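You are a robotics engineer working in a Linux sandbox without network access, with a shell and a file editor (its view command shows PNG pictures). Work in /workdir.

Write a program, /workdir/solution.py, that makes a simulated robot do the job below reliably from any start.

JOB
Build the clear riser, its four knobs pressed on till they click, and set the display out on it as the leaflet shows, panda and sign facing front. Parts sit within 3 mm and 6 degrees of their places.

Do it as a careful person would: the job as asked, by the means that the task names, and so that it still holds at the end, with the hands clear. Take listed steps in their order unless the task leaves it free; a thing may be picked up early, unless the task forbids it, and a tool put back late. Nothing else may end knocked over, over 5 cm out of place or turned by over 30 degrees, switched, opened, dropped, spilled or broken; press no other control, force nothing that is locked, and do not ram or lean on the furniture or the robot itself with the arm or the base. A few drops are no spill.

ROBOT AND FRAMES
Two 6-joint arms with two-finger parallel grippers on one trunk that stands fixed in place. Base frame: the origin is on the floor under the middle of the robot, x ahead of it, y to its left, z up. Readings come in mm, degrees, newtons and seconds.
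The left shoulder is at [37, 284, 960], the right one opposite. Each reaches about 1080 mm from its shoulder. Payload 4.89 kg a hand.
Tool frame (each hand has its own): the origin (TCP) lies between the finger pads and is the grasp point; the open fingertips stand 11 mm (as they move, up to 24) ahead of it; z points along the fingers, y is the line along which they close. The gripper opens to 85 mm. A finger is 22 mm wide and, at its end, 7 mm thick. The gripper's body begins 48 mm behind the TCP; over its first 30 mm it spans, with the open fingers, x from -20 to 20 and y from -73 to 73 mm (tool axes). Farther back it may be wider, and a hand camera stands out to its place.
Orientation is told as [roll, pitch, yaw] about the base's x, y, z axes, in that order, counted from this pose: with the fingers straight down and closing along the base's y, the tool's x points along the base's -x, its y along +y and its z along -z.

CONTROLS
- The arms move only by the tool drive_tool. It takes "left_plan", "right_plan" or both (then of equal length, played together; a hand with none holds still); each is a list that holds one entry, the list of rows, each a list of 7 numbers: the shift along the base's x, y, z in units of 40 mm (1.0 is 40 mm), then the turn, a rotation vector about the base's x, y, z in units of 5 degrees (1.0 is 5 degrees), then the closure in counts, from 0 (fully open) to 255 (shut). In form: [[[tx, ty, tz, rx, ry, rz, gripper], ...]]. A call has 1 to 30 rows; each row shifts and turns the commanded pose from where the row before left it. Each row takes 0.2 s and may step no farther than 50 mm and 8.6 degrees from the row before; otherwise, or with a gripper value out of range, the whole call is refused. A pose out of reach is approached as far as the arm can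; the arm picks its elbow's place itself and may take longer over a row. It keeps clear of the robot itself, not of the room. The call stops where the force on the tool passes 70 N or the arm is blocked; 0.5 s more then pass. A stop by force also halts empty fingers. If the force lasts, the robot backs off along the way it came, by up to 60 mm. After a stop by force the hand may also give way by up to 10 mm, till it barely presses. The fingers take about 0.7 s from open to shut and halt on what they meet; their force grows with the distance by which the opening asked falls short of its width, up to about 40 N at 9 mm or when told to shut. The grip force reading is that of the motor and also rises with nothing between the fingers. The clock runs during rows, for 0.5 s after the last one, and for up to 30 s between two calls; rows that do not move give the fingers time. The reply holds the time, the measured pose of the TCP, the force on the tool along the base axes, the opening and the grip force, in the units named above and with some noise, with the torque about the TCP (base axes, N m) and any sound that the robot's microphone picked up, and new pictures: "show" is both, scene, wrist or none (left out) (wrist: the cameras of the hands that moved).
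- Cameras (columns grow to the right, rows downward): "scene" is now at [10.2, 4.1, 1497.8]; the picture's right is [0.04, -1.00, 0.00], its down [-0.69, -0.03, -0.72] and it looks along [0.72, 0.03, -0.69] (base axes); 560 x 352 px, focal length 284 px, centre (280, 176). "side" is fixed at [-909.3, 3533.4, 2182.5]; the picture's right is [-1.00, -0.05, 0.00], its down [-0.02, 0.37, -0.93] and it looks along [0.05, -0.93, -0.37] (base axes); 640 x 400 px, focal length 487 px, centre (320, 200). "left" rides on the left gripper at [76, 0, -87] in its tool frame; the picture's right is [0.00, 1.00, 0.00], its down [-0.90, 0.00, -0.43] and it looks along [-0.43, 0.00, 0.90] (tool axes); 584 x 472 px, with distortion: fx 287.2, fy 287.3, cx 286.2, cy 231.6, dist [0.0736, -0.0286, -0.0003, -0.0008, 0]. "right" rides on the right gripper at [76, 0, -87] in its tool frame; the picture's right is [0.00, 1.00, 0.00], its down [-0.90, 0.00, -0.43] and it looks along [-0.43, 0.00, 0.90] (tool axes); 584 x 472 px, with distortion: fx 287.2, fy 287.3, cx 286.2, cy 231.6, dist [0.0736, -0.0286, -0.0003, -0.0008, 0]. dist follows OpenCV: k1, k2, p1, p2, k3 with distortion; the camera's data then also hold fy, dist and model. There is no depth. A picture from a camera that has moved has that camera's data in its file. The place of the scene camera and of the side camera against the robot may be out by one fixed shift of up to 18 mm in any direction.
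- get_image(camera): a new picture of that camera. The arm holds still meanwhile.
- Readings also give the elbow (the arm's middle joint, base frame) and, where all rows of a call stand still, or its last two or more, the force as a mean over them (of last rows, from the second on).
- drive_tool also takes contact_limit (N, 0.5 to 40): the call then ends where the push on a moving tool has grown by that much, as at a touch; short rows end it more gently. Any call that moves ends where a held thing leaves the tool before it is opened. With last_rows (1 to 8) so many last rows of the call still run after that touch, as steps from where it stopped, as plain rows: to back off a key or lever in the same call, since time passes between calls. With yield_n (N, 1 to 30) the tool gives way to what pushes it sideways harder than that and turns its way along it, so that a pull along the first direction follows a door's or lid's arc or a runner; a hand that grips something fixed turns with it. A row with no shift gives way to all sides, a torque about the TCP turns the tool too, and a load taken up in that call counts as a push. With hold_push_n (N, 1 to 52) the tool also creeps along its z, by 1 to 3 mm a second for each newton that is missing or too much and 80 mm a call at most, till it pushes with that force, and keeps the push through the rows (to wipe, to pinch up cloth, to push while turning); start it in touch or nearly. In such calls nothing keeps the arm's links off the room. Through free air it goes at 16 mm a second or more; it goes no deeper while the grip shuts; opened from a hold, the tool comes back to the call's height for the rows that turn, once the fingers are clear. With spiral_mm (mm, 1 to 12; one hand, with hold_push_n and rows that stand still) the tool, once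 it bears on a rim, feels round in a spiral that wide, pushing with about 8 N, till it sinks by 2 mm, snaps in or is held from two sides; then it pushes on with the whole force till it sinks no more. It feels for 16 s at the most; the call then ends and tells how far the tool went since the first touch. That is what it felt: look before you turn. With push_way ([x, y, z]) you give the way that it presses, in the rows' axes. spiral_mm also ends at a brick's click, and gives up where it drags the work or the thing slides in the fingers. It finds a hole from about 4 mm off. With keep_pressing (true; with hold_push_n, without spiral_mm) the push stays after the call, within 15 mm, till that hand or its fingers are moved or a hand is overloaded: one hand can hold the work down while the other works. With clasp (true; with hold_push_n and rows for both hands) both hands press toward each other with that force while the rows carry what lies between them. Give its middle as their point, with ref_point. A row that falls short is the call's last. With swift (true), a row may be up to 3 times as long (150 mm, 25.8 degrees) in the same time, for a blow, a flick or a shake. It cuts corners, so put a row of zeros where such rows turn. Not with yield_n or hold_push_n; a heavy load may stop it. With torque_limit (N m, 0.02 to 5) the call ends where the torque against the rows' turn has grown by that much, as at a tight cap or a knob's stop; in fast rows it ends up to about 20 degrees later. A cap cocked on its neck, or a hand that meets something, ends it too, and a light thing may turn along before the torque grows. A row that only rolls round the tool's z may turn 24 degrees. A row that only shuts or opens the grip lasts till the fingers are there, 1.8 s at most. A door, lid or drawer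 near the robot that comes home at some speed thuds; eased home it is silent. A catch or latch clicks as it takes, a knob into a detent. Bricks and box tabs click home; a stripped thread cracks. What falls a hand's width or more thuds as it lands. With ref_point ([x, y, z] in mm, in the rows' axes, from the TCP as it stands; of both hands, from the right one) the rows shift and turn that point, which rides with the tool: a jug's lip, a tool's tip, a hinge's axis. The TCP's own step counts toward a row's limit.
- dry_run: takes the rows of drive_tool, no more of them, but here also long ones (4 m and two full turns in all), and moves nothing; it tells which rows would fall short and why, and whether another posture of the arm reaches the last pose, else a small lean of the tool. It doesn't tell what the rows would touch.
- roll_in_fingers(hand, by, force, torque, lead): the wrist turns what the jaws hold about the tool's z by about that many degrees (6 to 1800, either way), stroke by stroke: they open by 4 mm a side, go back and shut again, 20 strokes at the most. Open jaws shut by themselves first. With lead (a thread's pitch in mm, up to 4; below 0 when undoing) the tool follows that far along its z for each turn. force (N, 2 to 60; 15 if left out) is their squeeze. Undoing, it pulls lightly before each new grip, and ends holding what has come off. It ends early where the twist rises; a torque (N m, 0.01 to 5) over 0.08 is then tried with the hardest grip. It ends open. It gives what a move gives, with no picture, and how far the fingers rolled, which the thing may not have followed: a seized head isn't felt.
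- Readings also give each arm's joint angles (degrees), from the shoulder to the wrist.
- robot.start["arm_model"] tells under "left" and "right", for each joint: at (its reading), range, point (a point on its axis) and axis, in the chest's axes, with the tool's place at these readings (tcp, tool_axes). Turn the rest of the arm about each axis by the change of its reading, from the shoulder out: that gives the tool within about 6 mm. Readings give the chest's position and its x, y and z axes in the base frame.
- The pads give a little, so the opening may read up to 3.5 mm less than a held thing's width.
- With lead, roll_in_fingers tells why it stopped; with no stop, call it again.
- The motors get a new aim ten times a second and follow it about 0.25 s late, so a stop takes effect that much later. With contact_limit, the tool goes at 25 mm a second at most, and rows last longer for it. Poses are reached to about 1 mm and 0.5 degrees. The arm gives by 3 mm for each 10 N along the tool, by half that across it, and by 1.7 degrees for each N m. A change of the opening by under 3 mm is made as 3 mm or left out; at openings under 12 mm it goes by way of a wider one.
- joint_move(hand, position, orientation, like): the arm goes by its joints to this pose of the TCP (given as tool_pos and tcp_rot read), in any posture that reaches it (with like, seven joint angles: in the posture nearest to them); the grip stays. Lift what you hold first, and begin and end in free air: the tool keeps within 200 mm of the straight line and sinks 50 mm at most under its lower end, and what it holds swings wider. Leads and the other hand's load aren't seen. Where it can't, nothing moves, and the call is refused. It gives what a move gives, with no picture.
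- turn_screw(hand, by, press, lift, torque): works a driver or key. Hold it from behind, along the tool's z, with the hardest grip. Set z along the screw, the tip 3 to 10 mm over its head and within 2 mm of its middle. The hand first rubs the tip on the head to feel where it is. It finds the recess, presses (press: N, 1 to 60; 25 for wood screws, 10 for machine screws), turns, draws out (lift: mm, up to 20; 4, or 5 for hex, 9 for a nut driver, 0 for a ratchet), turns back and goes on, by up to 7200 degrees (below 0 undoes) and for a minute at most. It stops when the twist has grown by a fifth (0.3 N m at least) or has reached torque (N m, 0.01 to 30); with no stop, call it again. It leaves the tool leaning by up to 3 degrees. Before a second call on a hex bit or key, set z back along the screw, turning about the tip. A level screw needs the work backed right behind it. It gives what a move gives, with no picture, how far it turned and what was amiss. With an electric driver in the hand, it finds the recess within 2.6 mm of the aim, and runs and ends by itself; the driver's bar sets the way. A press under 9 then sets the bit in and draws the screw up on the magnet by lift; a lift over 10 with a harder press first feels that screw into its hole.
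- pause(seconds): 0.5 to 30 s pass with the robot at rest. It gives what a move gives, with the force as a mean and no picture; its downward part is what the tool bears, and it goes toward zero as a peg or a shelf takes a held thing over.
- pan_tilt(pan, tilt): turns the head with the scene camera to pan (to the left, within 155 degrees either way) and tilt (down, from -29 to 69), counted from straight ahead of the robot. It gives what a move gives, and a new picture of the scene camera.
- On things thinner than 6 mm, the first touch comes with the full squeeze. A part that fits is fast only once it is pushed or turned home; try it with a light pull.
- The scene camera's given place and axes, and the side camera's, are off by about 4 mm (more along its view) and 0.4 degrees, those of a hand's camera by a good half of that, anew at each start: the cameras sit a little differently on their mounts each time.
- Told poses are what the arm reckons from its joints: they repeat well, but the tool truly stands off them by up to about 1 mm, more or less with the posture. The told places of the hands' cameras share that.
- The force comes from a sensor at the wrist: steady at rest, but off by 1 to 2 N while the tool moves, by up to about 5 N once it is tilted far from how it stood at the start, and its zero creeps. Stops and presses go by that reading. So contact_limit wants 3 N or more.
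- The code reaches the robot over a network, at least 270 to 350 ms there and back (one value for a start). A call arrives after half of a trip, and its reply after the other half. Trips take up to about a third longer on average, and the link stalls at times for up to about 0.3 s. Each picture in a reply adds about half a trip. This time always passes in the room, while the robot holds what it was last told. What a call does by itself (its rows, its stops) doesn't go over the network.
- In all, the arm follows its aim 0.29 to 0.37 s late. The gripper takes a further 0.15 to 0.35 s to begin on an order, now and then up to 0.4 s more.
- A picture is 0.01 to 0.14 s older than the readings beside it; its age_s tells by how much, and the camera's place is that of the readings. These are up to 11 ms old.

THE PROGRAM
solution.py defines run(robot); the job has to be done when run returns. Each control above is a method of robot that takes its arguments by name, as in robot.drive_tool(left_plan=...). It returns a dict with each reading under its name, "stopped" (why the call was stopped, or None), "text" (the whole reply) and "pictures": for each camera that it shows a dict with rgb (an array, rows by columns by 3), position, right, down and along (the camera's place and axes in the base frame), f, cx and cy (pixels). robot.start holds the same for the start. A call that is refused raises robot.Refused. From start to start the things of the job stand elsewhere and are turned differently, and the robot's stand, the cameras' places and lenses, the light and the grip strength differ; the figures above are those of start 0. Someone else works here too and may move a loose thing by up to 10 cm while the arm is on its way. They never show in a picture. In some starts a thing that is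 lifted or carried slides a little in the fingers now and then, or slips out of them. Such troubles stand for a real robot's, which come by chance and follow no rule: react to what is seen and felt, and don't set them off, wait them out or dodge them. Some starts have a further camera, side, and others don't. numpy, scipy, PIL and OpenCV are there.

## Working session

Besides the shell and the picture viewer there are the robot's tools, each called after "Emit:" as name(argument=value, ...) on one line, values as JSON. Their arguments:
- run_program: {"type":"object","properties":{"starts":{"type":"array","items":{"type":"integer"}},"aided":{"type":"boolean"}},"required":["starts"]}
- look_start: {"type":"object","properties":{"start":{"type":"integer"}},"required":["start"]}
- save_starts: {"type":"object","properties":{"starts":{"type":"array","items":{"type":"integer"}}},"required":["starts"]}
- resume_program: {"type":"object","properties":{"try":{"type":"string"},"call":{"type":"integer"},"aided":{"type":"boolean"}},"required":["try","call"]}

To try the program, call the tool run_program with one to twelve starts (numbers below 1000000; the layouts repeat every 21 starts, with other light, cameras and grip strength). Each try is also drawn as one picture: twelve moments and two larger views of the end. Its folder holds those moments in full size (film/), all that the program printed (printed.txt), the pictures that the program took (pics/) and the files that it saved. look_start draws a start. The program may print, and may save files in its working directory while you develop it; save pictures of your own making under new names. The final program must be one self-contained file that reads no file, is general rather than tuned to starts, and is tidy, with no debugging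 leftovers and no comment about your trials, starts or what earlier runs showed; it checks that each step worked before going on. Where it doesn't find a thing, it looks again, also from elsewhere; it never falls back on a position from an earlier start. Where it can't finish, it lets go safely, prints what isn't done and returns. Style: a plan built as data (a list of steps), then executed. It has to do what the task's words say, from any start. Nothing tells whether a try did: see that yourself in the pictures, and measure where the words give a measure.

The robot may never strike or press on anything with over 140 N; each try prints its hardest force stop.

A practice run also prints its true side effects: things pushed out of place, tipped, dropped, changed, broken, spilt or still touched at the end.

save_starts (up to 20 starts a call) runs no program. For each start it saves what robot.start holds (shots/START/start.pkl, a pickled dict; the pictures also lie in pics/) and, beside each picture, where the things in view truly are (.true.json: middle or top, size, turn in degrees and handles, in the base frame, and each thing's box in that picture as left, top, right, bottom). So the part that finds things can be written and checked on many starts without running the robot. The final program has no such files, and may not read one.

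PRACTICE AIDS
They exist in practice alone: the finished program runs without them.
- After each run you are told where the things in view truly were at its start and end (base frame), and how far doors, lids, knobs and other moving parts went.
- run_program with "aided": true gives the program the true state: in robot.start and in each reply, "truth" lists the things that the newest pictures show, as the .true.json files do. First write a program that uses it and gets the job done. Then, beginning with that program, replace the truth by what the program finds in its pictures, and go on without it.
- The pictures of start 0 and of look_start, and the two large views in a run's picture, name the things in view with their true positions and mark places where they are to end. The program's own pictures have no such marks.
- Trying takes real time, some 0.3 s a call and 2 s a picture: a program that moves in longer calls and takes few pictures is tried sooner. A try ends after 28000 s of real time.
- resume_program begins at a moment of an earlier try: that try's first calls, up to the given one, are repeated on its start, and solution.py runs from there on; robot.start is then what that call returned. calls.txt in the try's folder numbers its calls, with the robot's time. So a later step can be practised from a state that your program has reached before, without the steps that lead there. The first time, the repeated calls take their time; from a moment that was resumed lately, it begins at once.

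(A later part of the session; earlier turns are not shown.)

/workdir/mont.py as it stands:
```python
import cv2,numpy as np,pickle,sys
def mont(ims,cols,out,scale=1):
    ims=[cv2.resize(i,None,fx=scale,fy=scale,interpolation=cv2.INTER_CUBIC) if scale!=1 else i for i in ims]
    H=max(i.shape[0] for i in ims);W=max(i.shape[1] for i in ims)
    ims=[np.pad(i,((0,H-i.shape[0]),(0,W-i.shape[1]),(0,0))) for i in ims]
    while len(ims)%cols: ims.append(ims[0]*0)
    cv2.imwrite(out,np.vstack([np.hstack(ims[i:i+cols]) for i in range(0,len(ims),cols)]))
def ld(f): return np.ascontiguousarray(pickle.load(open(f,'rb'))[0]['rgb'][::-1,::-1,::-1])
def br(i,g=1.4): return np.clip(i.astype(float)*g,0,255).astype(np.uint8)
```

Emit:
run_program(starts=[0,1,4,6,8,11,12,13], aided=true)

```text
start 0: the program ran to its end; ended at 232 s after 131 calls; force stops 0; side effects: none; picture: runs/006_start0/film.png
truly, at the start (base frame, mm): riser plinth middle [903.0, 40.0, 756.0], turned -91.0 degrees; riser post middle [956.0, 454.0, 801.0], turned -89.0 degrees; riser post middle [956.0, 406.0, 801.0], turned -89.0 degrees; riser post middle [957.0, 358.0, 801.0], turned -89.0 degrees; riser post middle [958.0, 310.0, 801.0], turned -89.0 degrees; clear riser deck middle [688.0, 64.0, 755.0], turned 97.0 degrees; small cocoa tub middle [789.0, -239.0, 784.0], turned -104.0 degrees; small cocoa tub middle [968.0, -341.0, 784.0], turned 11.0 degrees; panda ornament middle [854.0, -469.0, 780.0], turned 110.0 degrees; oblong sweet dish middle [653.0, -201.0, 750.0], turned 82.0 degrees; foil truffle middle [660.0, -376.0, 750.0], turned 139.0 degrees; foil truffle middle [856.0, -224.0, 750.0], turned 96.0 degrees; foil truffle middle [882.0, -393.0, 750.0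], turned -79.0 degrees; roast sample tin middle [784.0, 308.0, 771.0], turned -175.0 degrees; roast sample tin middle [787.0, 554.0, 771.0], turned 82.0 degrees; roast sample tin middle [705.0, 303.0, 771.0], turned 136.0 degrees
truly, at the end (base frame, mm): riser plinth middle [903.0, 40.0, 756.0], turned -91.0 degrees; riser post middle [903.0, 203.0, 803.0], turned -84.0 degrees; riser post middle [956.0, 406.0, 801.0], turned -89.0 degrees; riser post middle [957.0, 358.0, 801.0], turned -89.0 degrees; riser post middle [958.0, 310.0, 801.0], turned -89.0 degrees; clear riser deck middle [688.0, 64.0, 755.0], turned 97.0 degrees; small cocoa tub middle [789.0, -239.0, 784.0], turned -104.0 degrees; small cocoa tub middle [968.0, -341.0, 784.0], turned 11.0 degrees; panda ornament middle [854.0, -469.0, 780.0], turned 110.0 degrees; oblong sweet dish middle [653.0, -201.0, 750.0], turned 82.0 degrees; foil truffle middle [660.0, -376.0, 750.0], turned 139.0 degrees; foil truffle middle [882.0, -393.0, 750.0], turned -79.0 degrees; roast sample tin middle [784.0, 308.0, 771.0], turned -175.0 degrees; roast sample tin middle [787.0, 554.0, 771.0], turned 82.0 degrees; roast sample tin middle [705.0, 303.0, 771.0], turned 136.0 degrees; cocoa sign middle [791.0, -346.0, 776.0], turned -116.0 degrees
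post l 173.8 [953.4, 454.1, 838.3] err [-0.6, 0.1, 0.3] [-0.1, -0.1, 0.1] F [0.3, -0.2, -0.3] T [0.05, 0.03, 0.02] w 14.8 40.0  
pull l 176.3 [953.5, 454.1, 850.4] err [-0.5, 0.1, 0.4] [-0.1, -0.1, 0.1] F [0.7, -0.3, -1.5] T [0.05, 0.07, 0.01] w 14.8 39.5  
held l 181.4 [698.9, 120.2, 1000.6] err [-1.1, 0.2, 0.6] [-0.1, -0.1, 0.1] F [0.0, -0.1, -0.5] T [0.06, 0.02, 0.0] w 14.8 39.8  
above l 196.3 [899.1, 203.0, 860.1] err [-1.0, 0.2, 0.1] [-0.1, -0.1, 0.1] F [-0.6, -0.1, -0.7] T [0.03, -0.06, 0.02] w 14.8 39.8  
in l 199.7 [899.6, 202.9, 840.3] err [0.0, 0.0, 0.0] [0.0, 0.0, 0.0] F [0.2, -0.1, 1.0] T [0.08, -0.04, 0.0] w 14.8 40.2 stopped in row 10 (left hand): the force on the tool changed by as muc 
spiral l 218.0 [902.0, 203.4, 839.6] err [2.4, 0.5, -0.7] [-0.1, 0.2, -0.5] F [-4.8, -2.1, 8.5] T [-0.14, 0.14, 0.02] w 14.8 40.3  
t: 218.0
left_tool_pos: [902.0, 203.4, 839.6]
left_tcp_rot: [-0.2, -14.9, -0.4]
left_contact_force: [-4.8, -2.1, 8.5]
left_mean force: [-0.18, -0.38, 7.05]
left_wrist_torque: [-0.14, 0.14, 0.02]
left_grip_width: 14.8
left_grasp_force: 40.3
left_joint angles: [5.9, 54.1, 0.0, 60.2, 129.2, 91.2, 5.3]
 None
[{'name': 'riser post', 'centre': [903.0, 203.0, 803.0], 'size': [15.0, 15.0, 113.0], 'yaw': -84.0, 'tilt': 0, 'foot_top_z': [747.0, 860.0]}, {'name': 'riser post', 'centre': [956.0, 406.0, 801.0], 'size': [15.0, 15.0, 113.0], 'yaw': -89.0, 'tilt': 0, 'foot_top_z': [745.0, 858.0]}, {'name': 'riser post', 'centre': [957.0, 358.0, 801.0], 'size': [15.0, 15.0, 113.0], 'yaw': -89.0, 'tilt': 0, 'foot_top_z': [745.0, 858.0]}, {'name': 'riser post', 'centre': [958.0, 310.0, 801.0], 'size': [15.0, 15.0, 113.0], 'yaw': -89.0, 'tilt': 0, 'foot_top_z': [745.0, 858.0]}]

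start 1: the program ran to its end; ended at 434 s after 264 calls; force stops 0; side effects: none; picture: runs/006_start1/film.png
truly, at the start (base frame, mm): riser plinth middle [876.0, 27.0, 756.0], turned -90.0 degrees; riser post middle [939.0, 475.0, 801.0], turned -90.0 degrees; riser post middle [939.0, 427.0, 801.0], turned -90.0 degrees; riser post middle [938.0, 379.0, 801.0], turned -90.0 degrees; riser post middle [938.0, 331.0, 801.0], turned -90.0 degrees; clear riser deck middle [689.0, 26.0, 755.0], turned -93.0 degrees; small cocoa tub middle [920.0, -256.0, 784.0], turned -78.0 degrees; small cocoa tub middle [816.0, -359.0, 784.0], turned 62.0 degrees; panda ornament middle [674.0, -206.0, 780.0], turned -101.0 degrees; oblong sweet dish middle [816.0, -251.0, 750.0], turned -90.0 degrees; foil truffle middle [627.0, -301.0, 750.0], turned -73.0 degrees; foil truffle middle [983.0, -298.0, 750.0], turned -39.0 degrees; foil truffle middle [723.0, -460.0, 750.0], turned -142.0 degrees; roast sample tin middle [747.0, 532.0, 771.0], turned -28.0 degrees; roast sample tin middle [765.0, 286.0, 771.0], turned 31.0 degrees; roast sample tin middle [848.0, 566.0, 771.0], turned 125.0 degrees
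truly, at the end (base frame, mm): riser plinth middle [876.0, 27.0, 756.0], turned -90.0 degrees; riser post middle [939.0, 475.0, 801.0], turned -90.0 degrees; riser post middle [939.0, 427.0, 801.0], turned -90.0 degrees; riser post middle [938.0, 379.0, 801.0], turned -90.0 degrees; riser post middle [938.0, 331.0, 801.0], turned -90.0 degrees; clear riser deck middle [689.0, 26.0, 755.0], turned -93.0 degrees; small cocoa tub middle [919.0, -256.0, 784.0], turned -78.0 degrees; small cocoa tub middle [815.0, -359.0, 784.0], turned 62.0 degrees; panda ornament middle [674.0, -206.0, 780.0], turned -101.0 degrees; oblong sweet dish middle [816.0, -251.0, 750.0], turned -90.0 degrees; foil truffle middle [627.0, -301.0, 750.0], turned -75.0 degrees; foil truffle middle [736.0, -460.0, 750.0], turned -152.0 degrees; roast sample tin middle [744.0, 469.0, 771.0], turned -34.0 degrees; roast sample tin middle [765.0, 286.0, 771.0], turned 32.0 degrees; roast sample tin middle [849.0, 566.0, 771.0], turned 131.0 degrees; cocoa sign middle [692.0, -303.0, 776.0], turned -99.0 degrees

start 4: the program ran to its end; ended at 478 s after 275 calls; force stops 0; side effects: none; picture: runs/006_start4/film.png
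truly, at the start (base frame, mm): riser plinth middle [884.0, 151.0, 756.0], turned -85.0 degrees; riser post middle [947.0, 544.0, 801.0], turned -88.0 degrees; riser post middle [949.0, 496.0, 801.0], turned -88.0 degrees; riser post middle [950.0, 448.0, 801.0], turned -88.0 degrees; riser post middle [952.0, 400.0, 801.0], turned -88.0 degrees; clear riser deck middle [683.0, 71.0, 755.0], turned -92.0 degrees; small cocoa tub middle [972.0, -314.0, 784.0], turned 75.0 degrees; small cocoa tub middle [801.0, -259.0, 784.0], turned 12.0 degrees; panda ornament middle [717.0, -374.0, 780.0], turned -178.0 degrees; oblong sweet dish middle [852.0, -119.0, 750.0], turned 84.0 degrees; foil truffle middle [715.0, -293.0, 750.0], turned -11.0 degrees; foil truffle middle [730.0, -238.0, 750.0], turned -97.0 degrees; roast sample tin middle [952.0, 662.0, 771.0], turned 32.0 degrees; roast sample tin middle [730.0, 471.0, 771.0], turned 39.0 degrees; roast sample tin middle [800.0, 601.0, 771.0], turned -165.0 degrees; cocoa sign middle [661.0, -201.0, 776.0], turned -115.0 degrees
truly, at the end (base frame, mm): riser plinth middle [884.0, 151.0, 756.0], turned -85.0 degrees; riser post middle [947.0, 544.0, 801.0], turned -88.0 degrees; riser post middle [949.0, 496.0, 801.0], turned -88.0 degrees; riser post middle [950.0, 448.0, 801.0], turned -88.0 degrees; riser post middle [952.0, 400.0, 801.0], turned -88.0 degrees; clear riser deck middle [683.0, 71.0, 755.0], turned -92.0 degrees; small cocoa tub middle [972.0, -314.0, 784.0], turned 75.0 degrees; small cocoa tub middle [801.0, -257.0, 784.0], turned 12.0 degrees; panda ornament middle [717.0, -374.0, 780.0], turned -178.0 degrees; oblong sweet dish middle [852.0, -119.0, 750.0], turned 84.0 degrees; foil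 truffle middle [715.0, -293.0, 750.0], turned -14.0 degrees; foil truffle middle [805.0, -74.0, 750.0], turned 102.0 degrees; roast sample tin middle [952.0, 662.0, 771.0], turned 32.0 degrees; roast sample tin middle [732.0, 470.0, 771.0], turned 40.0 degrees; roast sample tin middle [799.0, 602.0, 771.0], turned -162.0 degrees; cocoa sign middle [661.0, -201.0, 776.0], turned -115.0 degrees

start 6: the program ran to its end; ended at 466 s after 275 calls; force stops 0; side effects: none; picture: runs/006_start6/film.png
truly, at the start (base frame, mm): riser plinth middle [885.0, -33.0, 756.0], turned -87.0 degrees; riser post middle [930.0, 358.0, 801.0], turned -88.0 degrees; riser post middle [931.0, 310.0, 801.0], turned -88.0 degrees; riser post middle [933.0, 262.0, 801.0], turned -88.0 degrees; riser post middle [934.0, 214.0, 801.0], turned -88.0 degrees; clear riser deck middle [672.0, -51.0, 755.0], turned -89.0 degrees; small cocoa tub middle [841.0, -503.0, 784.0], turned 95.0 degrees; small cocoa tub middle [850.0, -407.0, 784.0], turned -45.0 degrees; panda ornament middle [813.0, -302.0, 780.0], turned -164.0 degrees; oblong sweet dish middle [958.0, -344.0, 750.0], turned -30.0 degrees; foil truffle middle [699.0, -500.0, 750.0], turned 53.0 degrees; foil truffle middle [731.0, -312.0, 750.0], turned -170.0 degrees; foil truffle middle [777.0, -383.0, 750.0], turned 49.0 degrees; roast sample tin middle [737.0, 443.0, 771.0], turned -21.0 degrees; roast sample tin middle [761.0, 272.0, 771.0], turned 4.0 degrees; roast sample tin middle [680.0, 369.0, 771.0], turned 160.0 degrees
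truly, at the end (base frame, mm): riser plinth middle [885.0, -33.0, 756.0], turned -87.0 degrees; riser post middle [930.0, 358.0, 801.0], turned -88.0 degrees; riser post middle [931.0, 310.0, 801.0], turned -88.0 degrees; riser post middle [933.0, 262.0, 801.0], turned -88.0 degrees; riser post middle [934.0, 214.0, 801.0], turned -88.0 degrees; clear riser deck middle [672.0, -51.0, 755.0], turned -89.0 degrees; small cocoa tub middle [840.0, -504.0, 784.0], turned 95.0 degrees; small cocoa tub middle [851.0, -408.0, 784.0], turned -45.0 degrees; panda ornament middle [813.0, -302.0, 780.0], turned -164.0 degrees; oblong sweet dish middle [958.0, -344.0, 750.0], turned -30.0 degrees; foil truffle middle [700.0, -499.0, 750.0], turned 47.0 degrees; foil truffle middle [732.0, -312.0, 750.0], turned -169.0 degrees; foil truffle middle [777.0, -383.0, 750.0], turned 49.0 degrees; roast sample tin middle [736.0, 445.0, 771.0], turned -19.0 degrees; roast sample tin middle [765.0, 270.0, 771.0], turned 11.0 degrees; roast sample tin middle [680.0, 370.0, 771.0], turned 160.0 degrees

start 8: the program ran to its end; ended at 469 s after 264 calls; force stops 0; side effects: none; picture: runs/006_start8/film.png
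truly, at the start (base frame, mm): riser plinth middle [863.0, 41.0, 756.0], turned -91.0 degrees; riser post middle [970.0, 463.0, 801.0], turned -107.0 degrees; riser post middle [957.0, 417.0, 801.0], turned -107.0 degrees; riser post middle [943.0, 371.0, 801.0], turned -107.0 degrees; riser post middle [929.0, 325.0, 801.0], turned -107.0 degrees; clear riser deck middle [679.0, 57.0, 755.0], turned -89.0 degrees; small cocoa tub middle [898.0, -401.0, 784.0], turned 128.0 degrees; small cocoa tub middle [796.0, -337.0, 784.0], turned 56.0 degrees; panda ornament middle [684.0, -174.0, 780.0], turned 160.0 degrees; oblong sweet dish middle [903.0, -241.0, 750.0], turned -82.0 degrees; foil truffle middle [802.0, -417.0, 750.0], turned -132.0 degrees; foil truffle middle [651.0, -275.0, 750.0], turned -36.0 degrees; foil truffle middle [842.0, -480.0, 750.0], turned 173.0 degrees; roast sample tin middle [773.0, 341.0, 771.0], turned -169.0 degrees; roast sample tin middle [858.0, 456.0, 771.0], turned -63.0 degrees; roast sample tin middle [697.0, 459.0, 771.0], turned 175.0 degrees
truly, at the end (base frame, mm): riser plinth middle [863.0, 41.0, 756.0], turned -91.0 degrees; riser post middle [970.0, 463.0, 801.0], turned -107.0 degrees; riser post middle [957.0, 417.0, 801.0], turned -107.0 degrees; riser post middle [943.0, 371.0, 801.0], turned -107.0 degrees; riser post middle [929.0, 325.0, 801.0], turned -107.0 degrees; clear riser deck middle [679.0, 57.0, 755.0], turned -89.0 degrees; small cocoa tub middle [913.0, -337.0, 784.0], turned 128.0 degrees; small cocoa tub middle [759.0, -254.0, 763.0], turned 38.0 degrees; panda ornament middle [684.0, -174.0, 780.0], turned 160.0 degrees; oblong sweet dish middle [903.0, -241.0, 750.0], turned -82.0 degrees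; foil truffle middle [801.0, -417.0, 750.0], turned -131.0 degrees; foil truffle middle [651.0, -275.0, 750.0], turned -31.0 degrees; foil truffle middle [815.0, -488.0, 750.0], turned 142.0 degrees; roast sample tin middle [771.0, 341.0, 771.0], turned -169.0 degrees; roast sample tin middle [858.0, 456.0, 771.0], turned -71.0 degrees; roast sample tin middle [696.0, 458.0, 771.0], turned 170.0 degrees

start 11: the program ran to its end; ended at 464 s after 275 calls; force stops 0; side effects: none; picture: runs/006_start11/film.png
truly, at the start (base frame, mm): riser plinth middle [902.0, 46.0, 756.0], turned -84.0 degrees; riser post middle [972.0, 455.0, 801.0], turned -107.0 degrees; riser post middle [958.0, 409.0, 801.0], turned -107.0 degrees; riser post middle [944.0, 363.0, 801.0], turned -107.0 degrees; riser post middle [931.0, 317.0, 801.0], turned -107.0 degrees; clear riser deck middle [683.0, 17.0, 755.0], turned -91.0 degrees; small cocoa tub middle [1014.0, -379.0, 784.0], turned 84.0 degrees; small cocoa tub middle [858.0, -399.0, 784.0], turned 72.0 degrees; panda ornament middle [641.0, -236.0, 780.0], turned 44.0 degrees; oblong sweet dish middle [828.0, -221.0, 750.0], turned 86.0 degrees; foil truffle middle [654.0, -432.0, 750.0], turned 106.0 degrees; foil truffle middle [907.0, -324.0, 750.0], turned 112.0 degrees; roast sample tin middle [652.0, 304.0, 771.0], turned -32.0 degrees; roast sample tin middle [776.0, 438.0, 771.0], turned -52.0 degrees; roast sample tin middle [778.0, 339.0, 771.0], turned 149.0 degrees; cocoa sign middle [713.0, -366.0, 776.0], turned -81.0 degrees
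truly, at the end (base frame, mm): riser plinth middle [902.0, 46.0, 756.0], turned -84.0 degrees; riser post middle [972.0, 455.0, 801.0], turned -107.0 degrees; riser post middle [958.0, 409.0, 801.0], turned -107.0 degrees; riser post middle [944.0, 363.0, 801.0], turned -107.0 degrees; riser post middle [931.0, 317.0, 801.0], turned -107.0 degrees; clear riser deck middle [683.0, 17.0, 755.0], turned -91.0 degrees; small cocoa tub middle [1014.0, -379.0, 784.0], turned 84.0 degrees; small cocoa tub middle [856.0, -400.0, 784.0], turned 72.0 degrees; panda ornament middle [641.0, -236.0, 780.0], turned 44.0 degrees; oblong sweet dish middle [828.0, -221.0, 750.0], turned 86.0 degrees; foil truffle middle [655.0, -431.0, 750.0], turned 106.0 degrees; foil truffle middle [1060.0, -166.0, 750.0], turned 11.0 degrees; roast sample tin middle [652.0, 303.0, 771.0], turned -32.0 degrees; roast sample tin middle [775.0, 439.0, 771.0], turned -53.0 degrees; roast sample tin middle [777.0, 339.0, 771.0], turned 150.0 degrees; cocoa sign middle [713.0, -366.0, 776.0], turned -81.0 degrees

start 12: the program ran to its end; ended at 467 s after 275 calls; force stops 0; side effects: none; picture: runs/006_start12/film.png
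truly, at the start (base frame, mm): riser plinth middle [899.0, 6.0, 756.0], turned -84.0 degrees; riser post middle [978.0, 448.0, 801.0], turned -117.0 degrees; riser post middle [956.0, 406.0, 801.0], turned -117.0 degrees; riser post middle [934.0, 363.0, 801.0], turned -117.0 degrees; riser post middle [912.0, 320.0, 801.0], turned -117.0 degrees; clear riser deck middle [684.0, 4.0, 755.0], turned -86.0 degrees; small cocoa tub middle [924.0, -241.0, 784.0], turned -80.0 degrees; small cocoa tub middle [745.0, -460.0, 784.0], turned 82.0 degrees; panda ornament middle [660.0, -250.0, 780.0], turned -177.0 degrees; oblong sweet dish middle [840.0, -370.0, 750.0], turned -171.0 degrees; foil truffle middle [1047.0, -221.0, 750.0], turned 85.0 degrees; foil truffle middle [622.0, -331.0, 750.0], turned 33.0 degrees; foil truffle middle [961.0, -365.0, 750.0], turned 94.0 degrees; roast sample tin middle [689.0, 517.0, 771.0], turned -92.0 degrees; roast sample tin middle [636.0, 395.0, 771.0], turned -30.0 degrees; roast sample tin middle [731.0, 243.0, 771.0], turned -105.0 degrees
truly, at the end (base frame, mm): riser plinth middle [899.0, 6.0, 756.0], turned -84.0 degrees; riser post middle [978.0, 448.0, 801.0], turned -117.0 degrees; riser post middle [956.0, 406.0, 801.0], turned -117.0 degrees; riser post middle [934.0, 363.0, 801.0], turned -117.0 degrees; riser post middle [912.0, 320.0, 801.0], turned -117.0 degrees; clear riser deck middle [684.0, 4.0, 755.0], turned -86.0 degrees; small cocoa tub middle [925.0, -242.0, 784.0], turned -80.0 degrees; small cocoa tub middle [745.0, -460.0, 784.0], turned 82.0 degrees; panda ornament middle [660.0, -250.0, 780.0], turned -177.0 degrees; oblong sweet dish middle [840.0, -370.0, 750.0], turned -171.0 degrees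; foil truffle middle [621.0, -328.0, 750.0], turned 30.0 degrees; foil truffle middle [961.0, -365.0, 750.0], turned 94.0 degrees; roast sample tin middle [689.0, 518.0, 771.0], turned -91.0 degrees; roast sample tin middle [636.0, 395.0, 771.0], turned -30.0 degrees; roast sample tin middle [731.0, 242.0, 771.0], turned -105.0 degrees; cocoa sign middle [684.0, -346.0, 776.0], turned -77.0 degrees

start 13: the program ran to its end; ended at 454 s after 264 calls; force stops 0; side effects: none; picture: runs/006_start13/film.png
truly, at the start (base frame, mm): riser plinth middle [1009.0, -108.0, 756.0], turned -170.0 degrees; riser post middle [941.0, 372.0, 801.0], turned -102.0 degrees; riser post middle [931.0, 325.0, 801.0], turned -102.0 degrees; riser post middle [921.0, 278.0, 801.0], turned -102.0 degrees; riser post middle [911.0, 231.0, 801.0], turned -102.0 degrees; clear riser deck middle [690.0, 36.0, 755.0], turned -90.0 degrees; small cocoa tub middle [650.0, -211.0, 784.0], turned 112.0 degrees; small cocoa tub middle [755.0, -475.0, 784.0], turned -90.0 degrees; panda ornament middle [737.0, -272.0, 780.0], turned -63.0 degrees; oblong sweet dish middle [835.0, -365.0, 750.0], turned 82.0 degrees; foil truffle middle [950.0, -472.0, 750.0], turned -77.0 degrees; foil truffle middle [601.0, -108.0, 750.0], turned -79.0 degrees; foil truffle middle [749.0, -393.0, 750.0], turned 155.0 degrees; roast sample tin middle [653.0, 380.0, 771.0], turned -5.0 degrees; roast sample tin middle [791.0, 489.0, 771.0], turned 13.0 degrees; roast sample tin middle [805.0, 200.0, 771.0], turned 44.0 degrees
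truly, at the end (base frame, mm): riser plinth middle [1009.0, -108.0, 756.0], turned -170.0 degrees; riser post middle [941.0, 372.0, 801.0], turned -102.0 degrees; riser post middle [931.0, 325.0, 801.0], turned -102.0 degrees; riser post middle [921.0, 278.0, 801.0], turned -102.0 degrees; riser post middle [911.0, 231.0, 801.0], turned -102.0 degrees; clear riser deck middle [690.0, 36.0, 755.0], turned -90.0 degrees; small cocoa tub middle [650.0, -211.0, 784.0], turned 112.0 degrees; small cocoa tub middle [754.0, -475.0, 784.0], turned -90.0 degrees; panda ornament middle [737.0, -272.0, 780.0], turned -63.0 degrees; oblong sweet dish middle [835.0, -365.0, 750.0], turned 82.0 degrees; foil truffle middle [950.0, -472.0, 750.0], turned -77.0 degrees; foil truffle middle [599.0, -109.0, 750.0], turned -76.0 degrees; foil truffle middle [748.0, -392.0, 750.0], turned 156.0 degrees; roast sample tin middle [671.0, 456.0, 771.0], turned -5.0 degrees; roast sample tin middle [791.0, 490.0, 771.0], turned 13.0 degrees; roast sample tin middle [805.0, 201.0, 771.0], turned 44.0 degrees
```

```bash
cd /workdir; cat > lg.py <<'E'
import re,sys,ast
for s in sys.argv[1:]:
    print('==',s); b=None
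    for l in open(f'runs/006_start{s}/log.txt'):
        l=l.rstrip()
        m=re.match(r'(\d+) (\w+) plan (\[.*\]) now (.*)',l)
        if m:
            head=m.group(1)+' '+m.group(2)
            if m.group(3)!=m.group(4): print(l)
            continue
        m=re.match(r'\s+([bcd]) (\S+) (\(.*\)|None) w (\S+) (\S+)(.*)',l)
        if m:
            v=ast.literal_eval(m.group(3))
            if m.group(1)=='b':
                b=(v,m.group(4),m.group(5))
                if s==sys.argv[1] and int(head.split()[0]) in(0,1,3,15): print(head,l)
            elif v is None or b[0] is None or max(abs(p-q) for p,q in zip(v[0],b[0][0]))>1 or v[2]>1 or abs(float(m.group(4))-float(b[1]))>.6: print(head,b,'->',l)
        elif l.startswith('T'): pass
        elif 'down' in l:
            if abs(float(l.split()[1]))>1.5: print(head,l)
        else: print(head,l[:150])
E
python lg.py 1 4 6 8 11 12 13 | cut -c1-260
```

```text
== 1
0 tin    b 11.6 ([0.0, -0.0, -20.0], -28.0, 0) w 36.5 40.2 None
1 tub    b 39.2 ([0.0, -1.0, -34.0], -78.0, 0) w 45.6 40.3 None
2 tin plan [747.0, 532.0, 771.0] now [745.0, 470.0, 771.0]
3 truffle    b 75.2 ([0.0, 0.0, -16.0], -73.0, 0) w 21.1 2.1 None
3 truffle    down -1.7999999999999545
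7 truffle t: 185.9
7 truffle left_tool_pos: [560.0, 449.8, 999.7]
7 truffle left_tcp_rot: [0.1, 0.2, 0.2]
7 truffle left_contact_force: [0.1, -0.3, 0.1]
7 truffle left_wrist_torque: [0.06, 0.03, 0.04]
7 truffle left_grip_width: 53.5
7 truffle left_grasp_force: 0.0
7 truffle left_
7 truffle (([1.0, 1.0, -15.0], -142.0, 0), '21.6', '21.8') ->    c 185.9 ([1.0, 2.0, -41.0], -152.0, 0) w 21.6 38.8 stopped in row 1 (right hand): the held thing left the tool; the commanded pose is now the measured one
7 truffle (([1.0, 1.0, -15.0], -142.0, 0), '21.6', '21.8') ->    d 192.6 ([13.0, -1.0, -140.0], -152.0, 0) w 20.4 0.1 None
7 truffle    down 16.799999999999955
10 tin    down 6.100000000000023
11 truffle    down -1.7999999999999545
12 tin (([0.0, -0.0, -18.0], -28.0, 0), '36.5', '40.1') ->    d 343.1 ([-0.0, 0.0, -40.0], -33.0, 0) w 36.5 39.9 None
12 tin    down 18.899999999999977
15 truffle    b 414.6 ([0.0, 1.0, -15.0], -152.0, 0) w 21.1 39.7 None
== 4
3 truffle    down -1.7000000000000455
7 truffle t: 230.1
7 truffle left_tool_pos: [559.8, 449.0, 999.3]
7 truffle left_tcp_rot: [0.2, 0.2, -0.1]
7 truffle left_contact_force: [-0.3, 0.4, 0.5]
7 truffle left_wrist_torque: [-0.06, -0.06, -0.01]
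7 truffle left_grip_width: 52.8
7 truffle left_grasp_force: 0.1
7 truffle l
7 truffle (([-0.0, -1.0, -15.0], -97.0, 0), '21.7', '28.1') ->    d 230.1 ([-14.0, -55.0, -140.0], -12.0, 0) w 20.9 0.1 stopped in row 4 (right hand): the held thing left the tool; the commanded pose is now the measured one
7 truffle    down -2.0
11 truffle    down -1.7999999999999545
12 tin (([0.0, 0.0, -19.0], -164.0, 0), '36.5', '28.7') ->    d 378.8 ([-0.0, 0.0, -21.0], -162.0, 0) w 36.1 28.7 None
12 tin    down 1.7000000000000455
14 tin (([0.0, 0.0, -19.0], -162.0, 0), '36.1', '28.8') ->    d 439.1 ([0.0, 1.0, -23.0], -162.0, 0) w 36.1 27.9 None
14 tin    down 4.2999999999999545
== 6
2 tin (([-1.0, -0.0, -18.0], -20.0, 0), '36.0', '44.4') ->    d 79.4 ([1.0, 0.0, -18.0], -20.0, 0) w 36.0 44.3 None
5 tub (([1.0, -0.0, -36.0], -45.0, 0), '45.6', '43.9') ->    c 165.2 ([-0.0, -2.0, -62.0], -45.0, 2) w 46.0 45.1 None
5 tub (([1.0, -0.0, -36.0], -45.0, 0), '45.6', '43.9') ->    d 170.9 ([-1.0, -1.0, -63.0], -45.0, 2) w 46.0 45.0 None
5 tub    down 27.399999999999977
6 tin (([1.0, 1.0, -18.0], 4.0, 0), '36.4', '44.9') ->    c 192.4 ([3.0, -2.0, -39.0], 11.0, 0) w 36.4 45.1 None
6 tin (([1.0, 1.0, -18.0], 4.0, 0), '36.4', '44.9') ->    d 196.9 ([2.0, -2.0, -39.0], 11.0, 0) w 36.4 45.1 None
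6 tin    down 19.399999999999977
12 tin (([1.0, 1.0, -18.0], -20.0, 0), '36.0', '44.5') ->    d 368.9 ([1.0, 2.0, -21.0], -19.0, 0) w 36.0 44.8 None
12 tin    down 2.0
14 tin    down 3.2000000000000455
15 truffle (([1.0, 1.0, -15.0], 52.0, 0), '21.6', '44.5') ->    d 455.7 ([-0.0, 1.0, -18.0], 47.0, 1) w 21.2 45.1 None
15 truffle    down 1.7000000000000455
== 8
1 tub plan [898.0, -401.0, 784.0] now [913.0, -336.0, 784.0]
3 truffle t: 87.0
3 truffle left_tool_pos: [560.3, 450.1, 999.7]
3 truffle left_tcp_rot: [0.1, 0.3, -0.1]
3 truffle left_contact_force: [0.3, -1.0, 0.0]
3 truffle left_wrist_torque: [0.13, 0.05, 0.0]
3 truffle left_grip_width: 53.6
3 truffle left_grasp_force: 0.0
3 truffle left_j
3 truffle (([-0.0, -0.0, -15.0], -132.0, 0), '21.6', '3.1') ->    c 87.0 ([-0.0, -1.0, -58.0], -132.0, 0) w 20.4 0.1 stopped in row 2 (right hand): the held thing left the tool; the commanded pose is now the measured one
3 truffle (([-0.0, -0.0, -15.0], -132.0, 0), '21.6', '3.1') ->    d 92.8 ([1.0, 0.0, -141.0], -132.0, 0) w 20.4 0.1 None
3 truffle    down 3.7999999999999545
6 tin (([0.0, -0.0, -18.0], -68.0, 0), '36.4', '38.3') ->    d 183.6 ([0.0, -1.0, -25.0], -71.0, 0) w 36.0 38.8 None
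6 tin    down 5.100000000000023
11 truffle (([0.0, 0.0, -16.0], 173.0, 0), '21.6', '4.0') ->    c 329.5 ([-21.0, -5.0, -141.0], 141.0, 0) w 20.0 0.0 None
11 truffle (([0.0, 0.0, -16.0], 173.0, 0), '21.6', '4.0') ->    d 336.2 ([-22.0, -5.0, -141.0], 141.0, 0) w 20.0 0.1 None
11 truffle    down 14.399999999999977
== 11
== 12
9 tub (([-1.0, -0.0, -33.0], -80.0, 0), '45.7', '43.6') ->    d 277.8 ([1.0, -1.0, -33.0], -80.0, 0) w 45.7 43.3 None
== 13
0 tin plan [653.0, 380.0, 771.0] now [671.0, 455.0, 771.0]
3 truffle    down -1.6000000000000227
11 truffle    down -1.6000000000000227
```

```bash
cd /workdir
python -c "
from mont import *
d='runs/006_start0/'
c=lambda n,a=150,b=400,l=170,r=420: br(ld(d+n+'.pkl'),1.35)[a:b,l:r]
mont([c(f'panda{i}',130,350,190,400) for i in range(7)]+[c(f'pandal{i}',130,350,190,400) for i in range(7)],5,'v/a.png',1.7)
mont([c(n,120,360,150,440) for n in 'sign0 sign1 sign2 sign3 truf0 truf1 dish0 dish1 dish2 tub0 tub2 tub3 knob0 posth0 posth1 rack0 postg1 posti0 posti1 posti2'.split()],5,'v/b.png',1.3)
"
```

```text
(no output)
```

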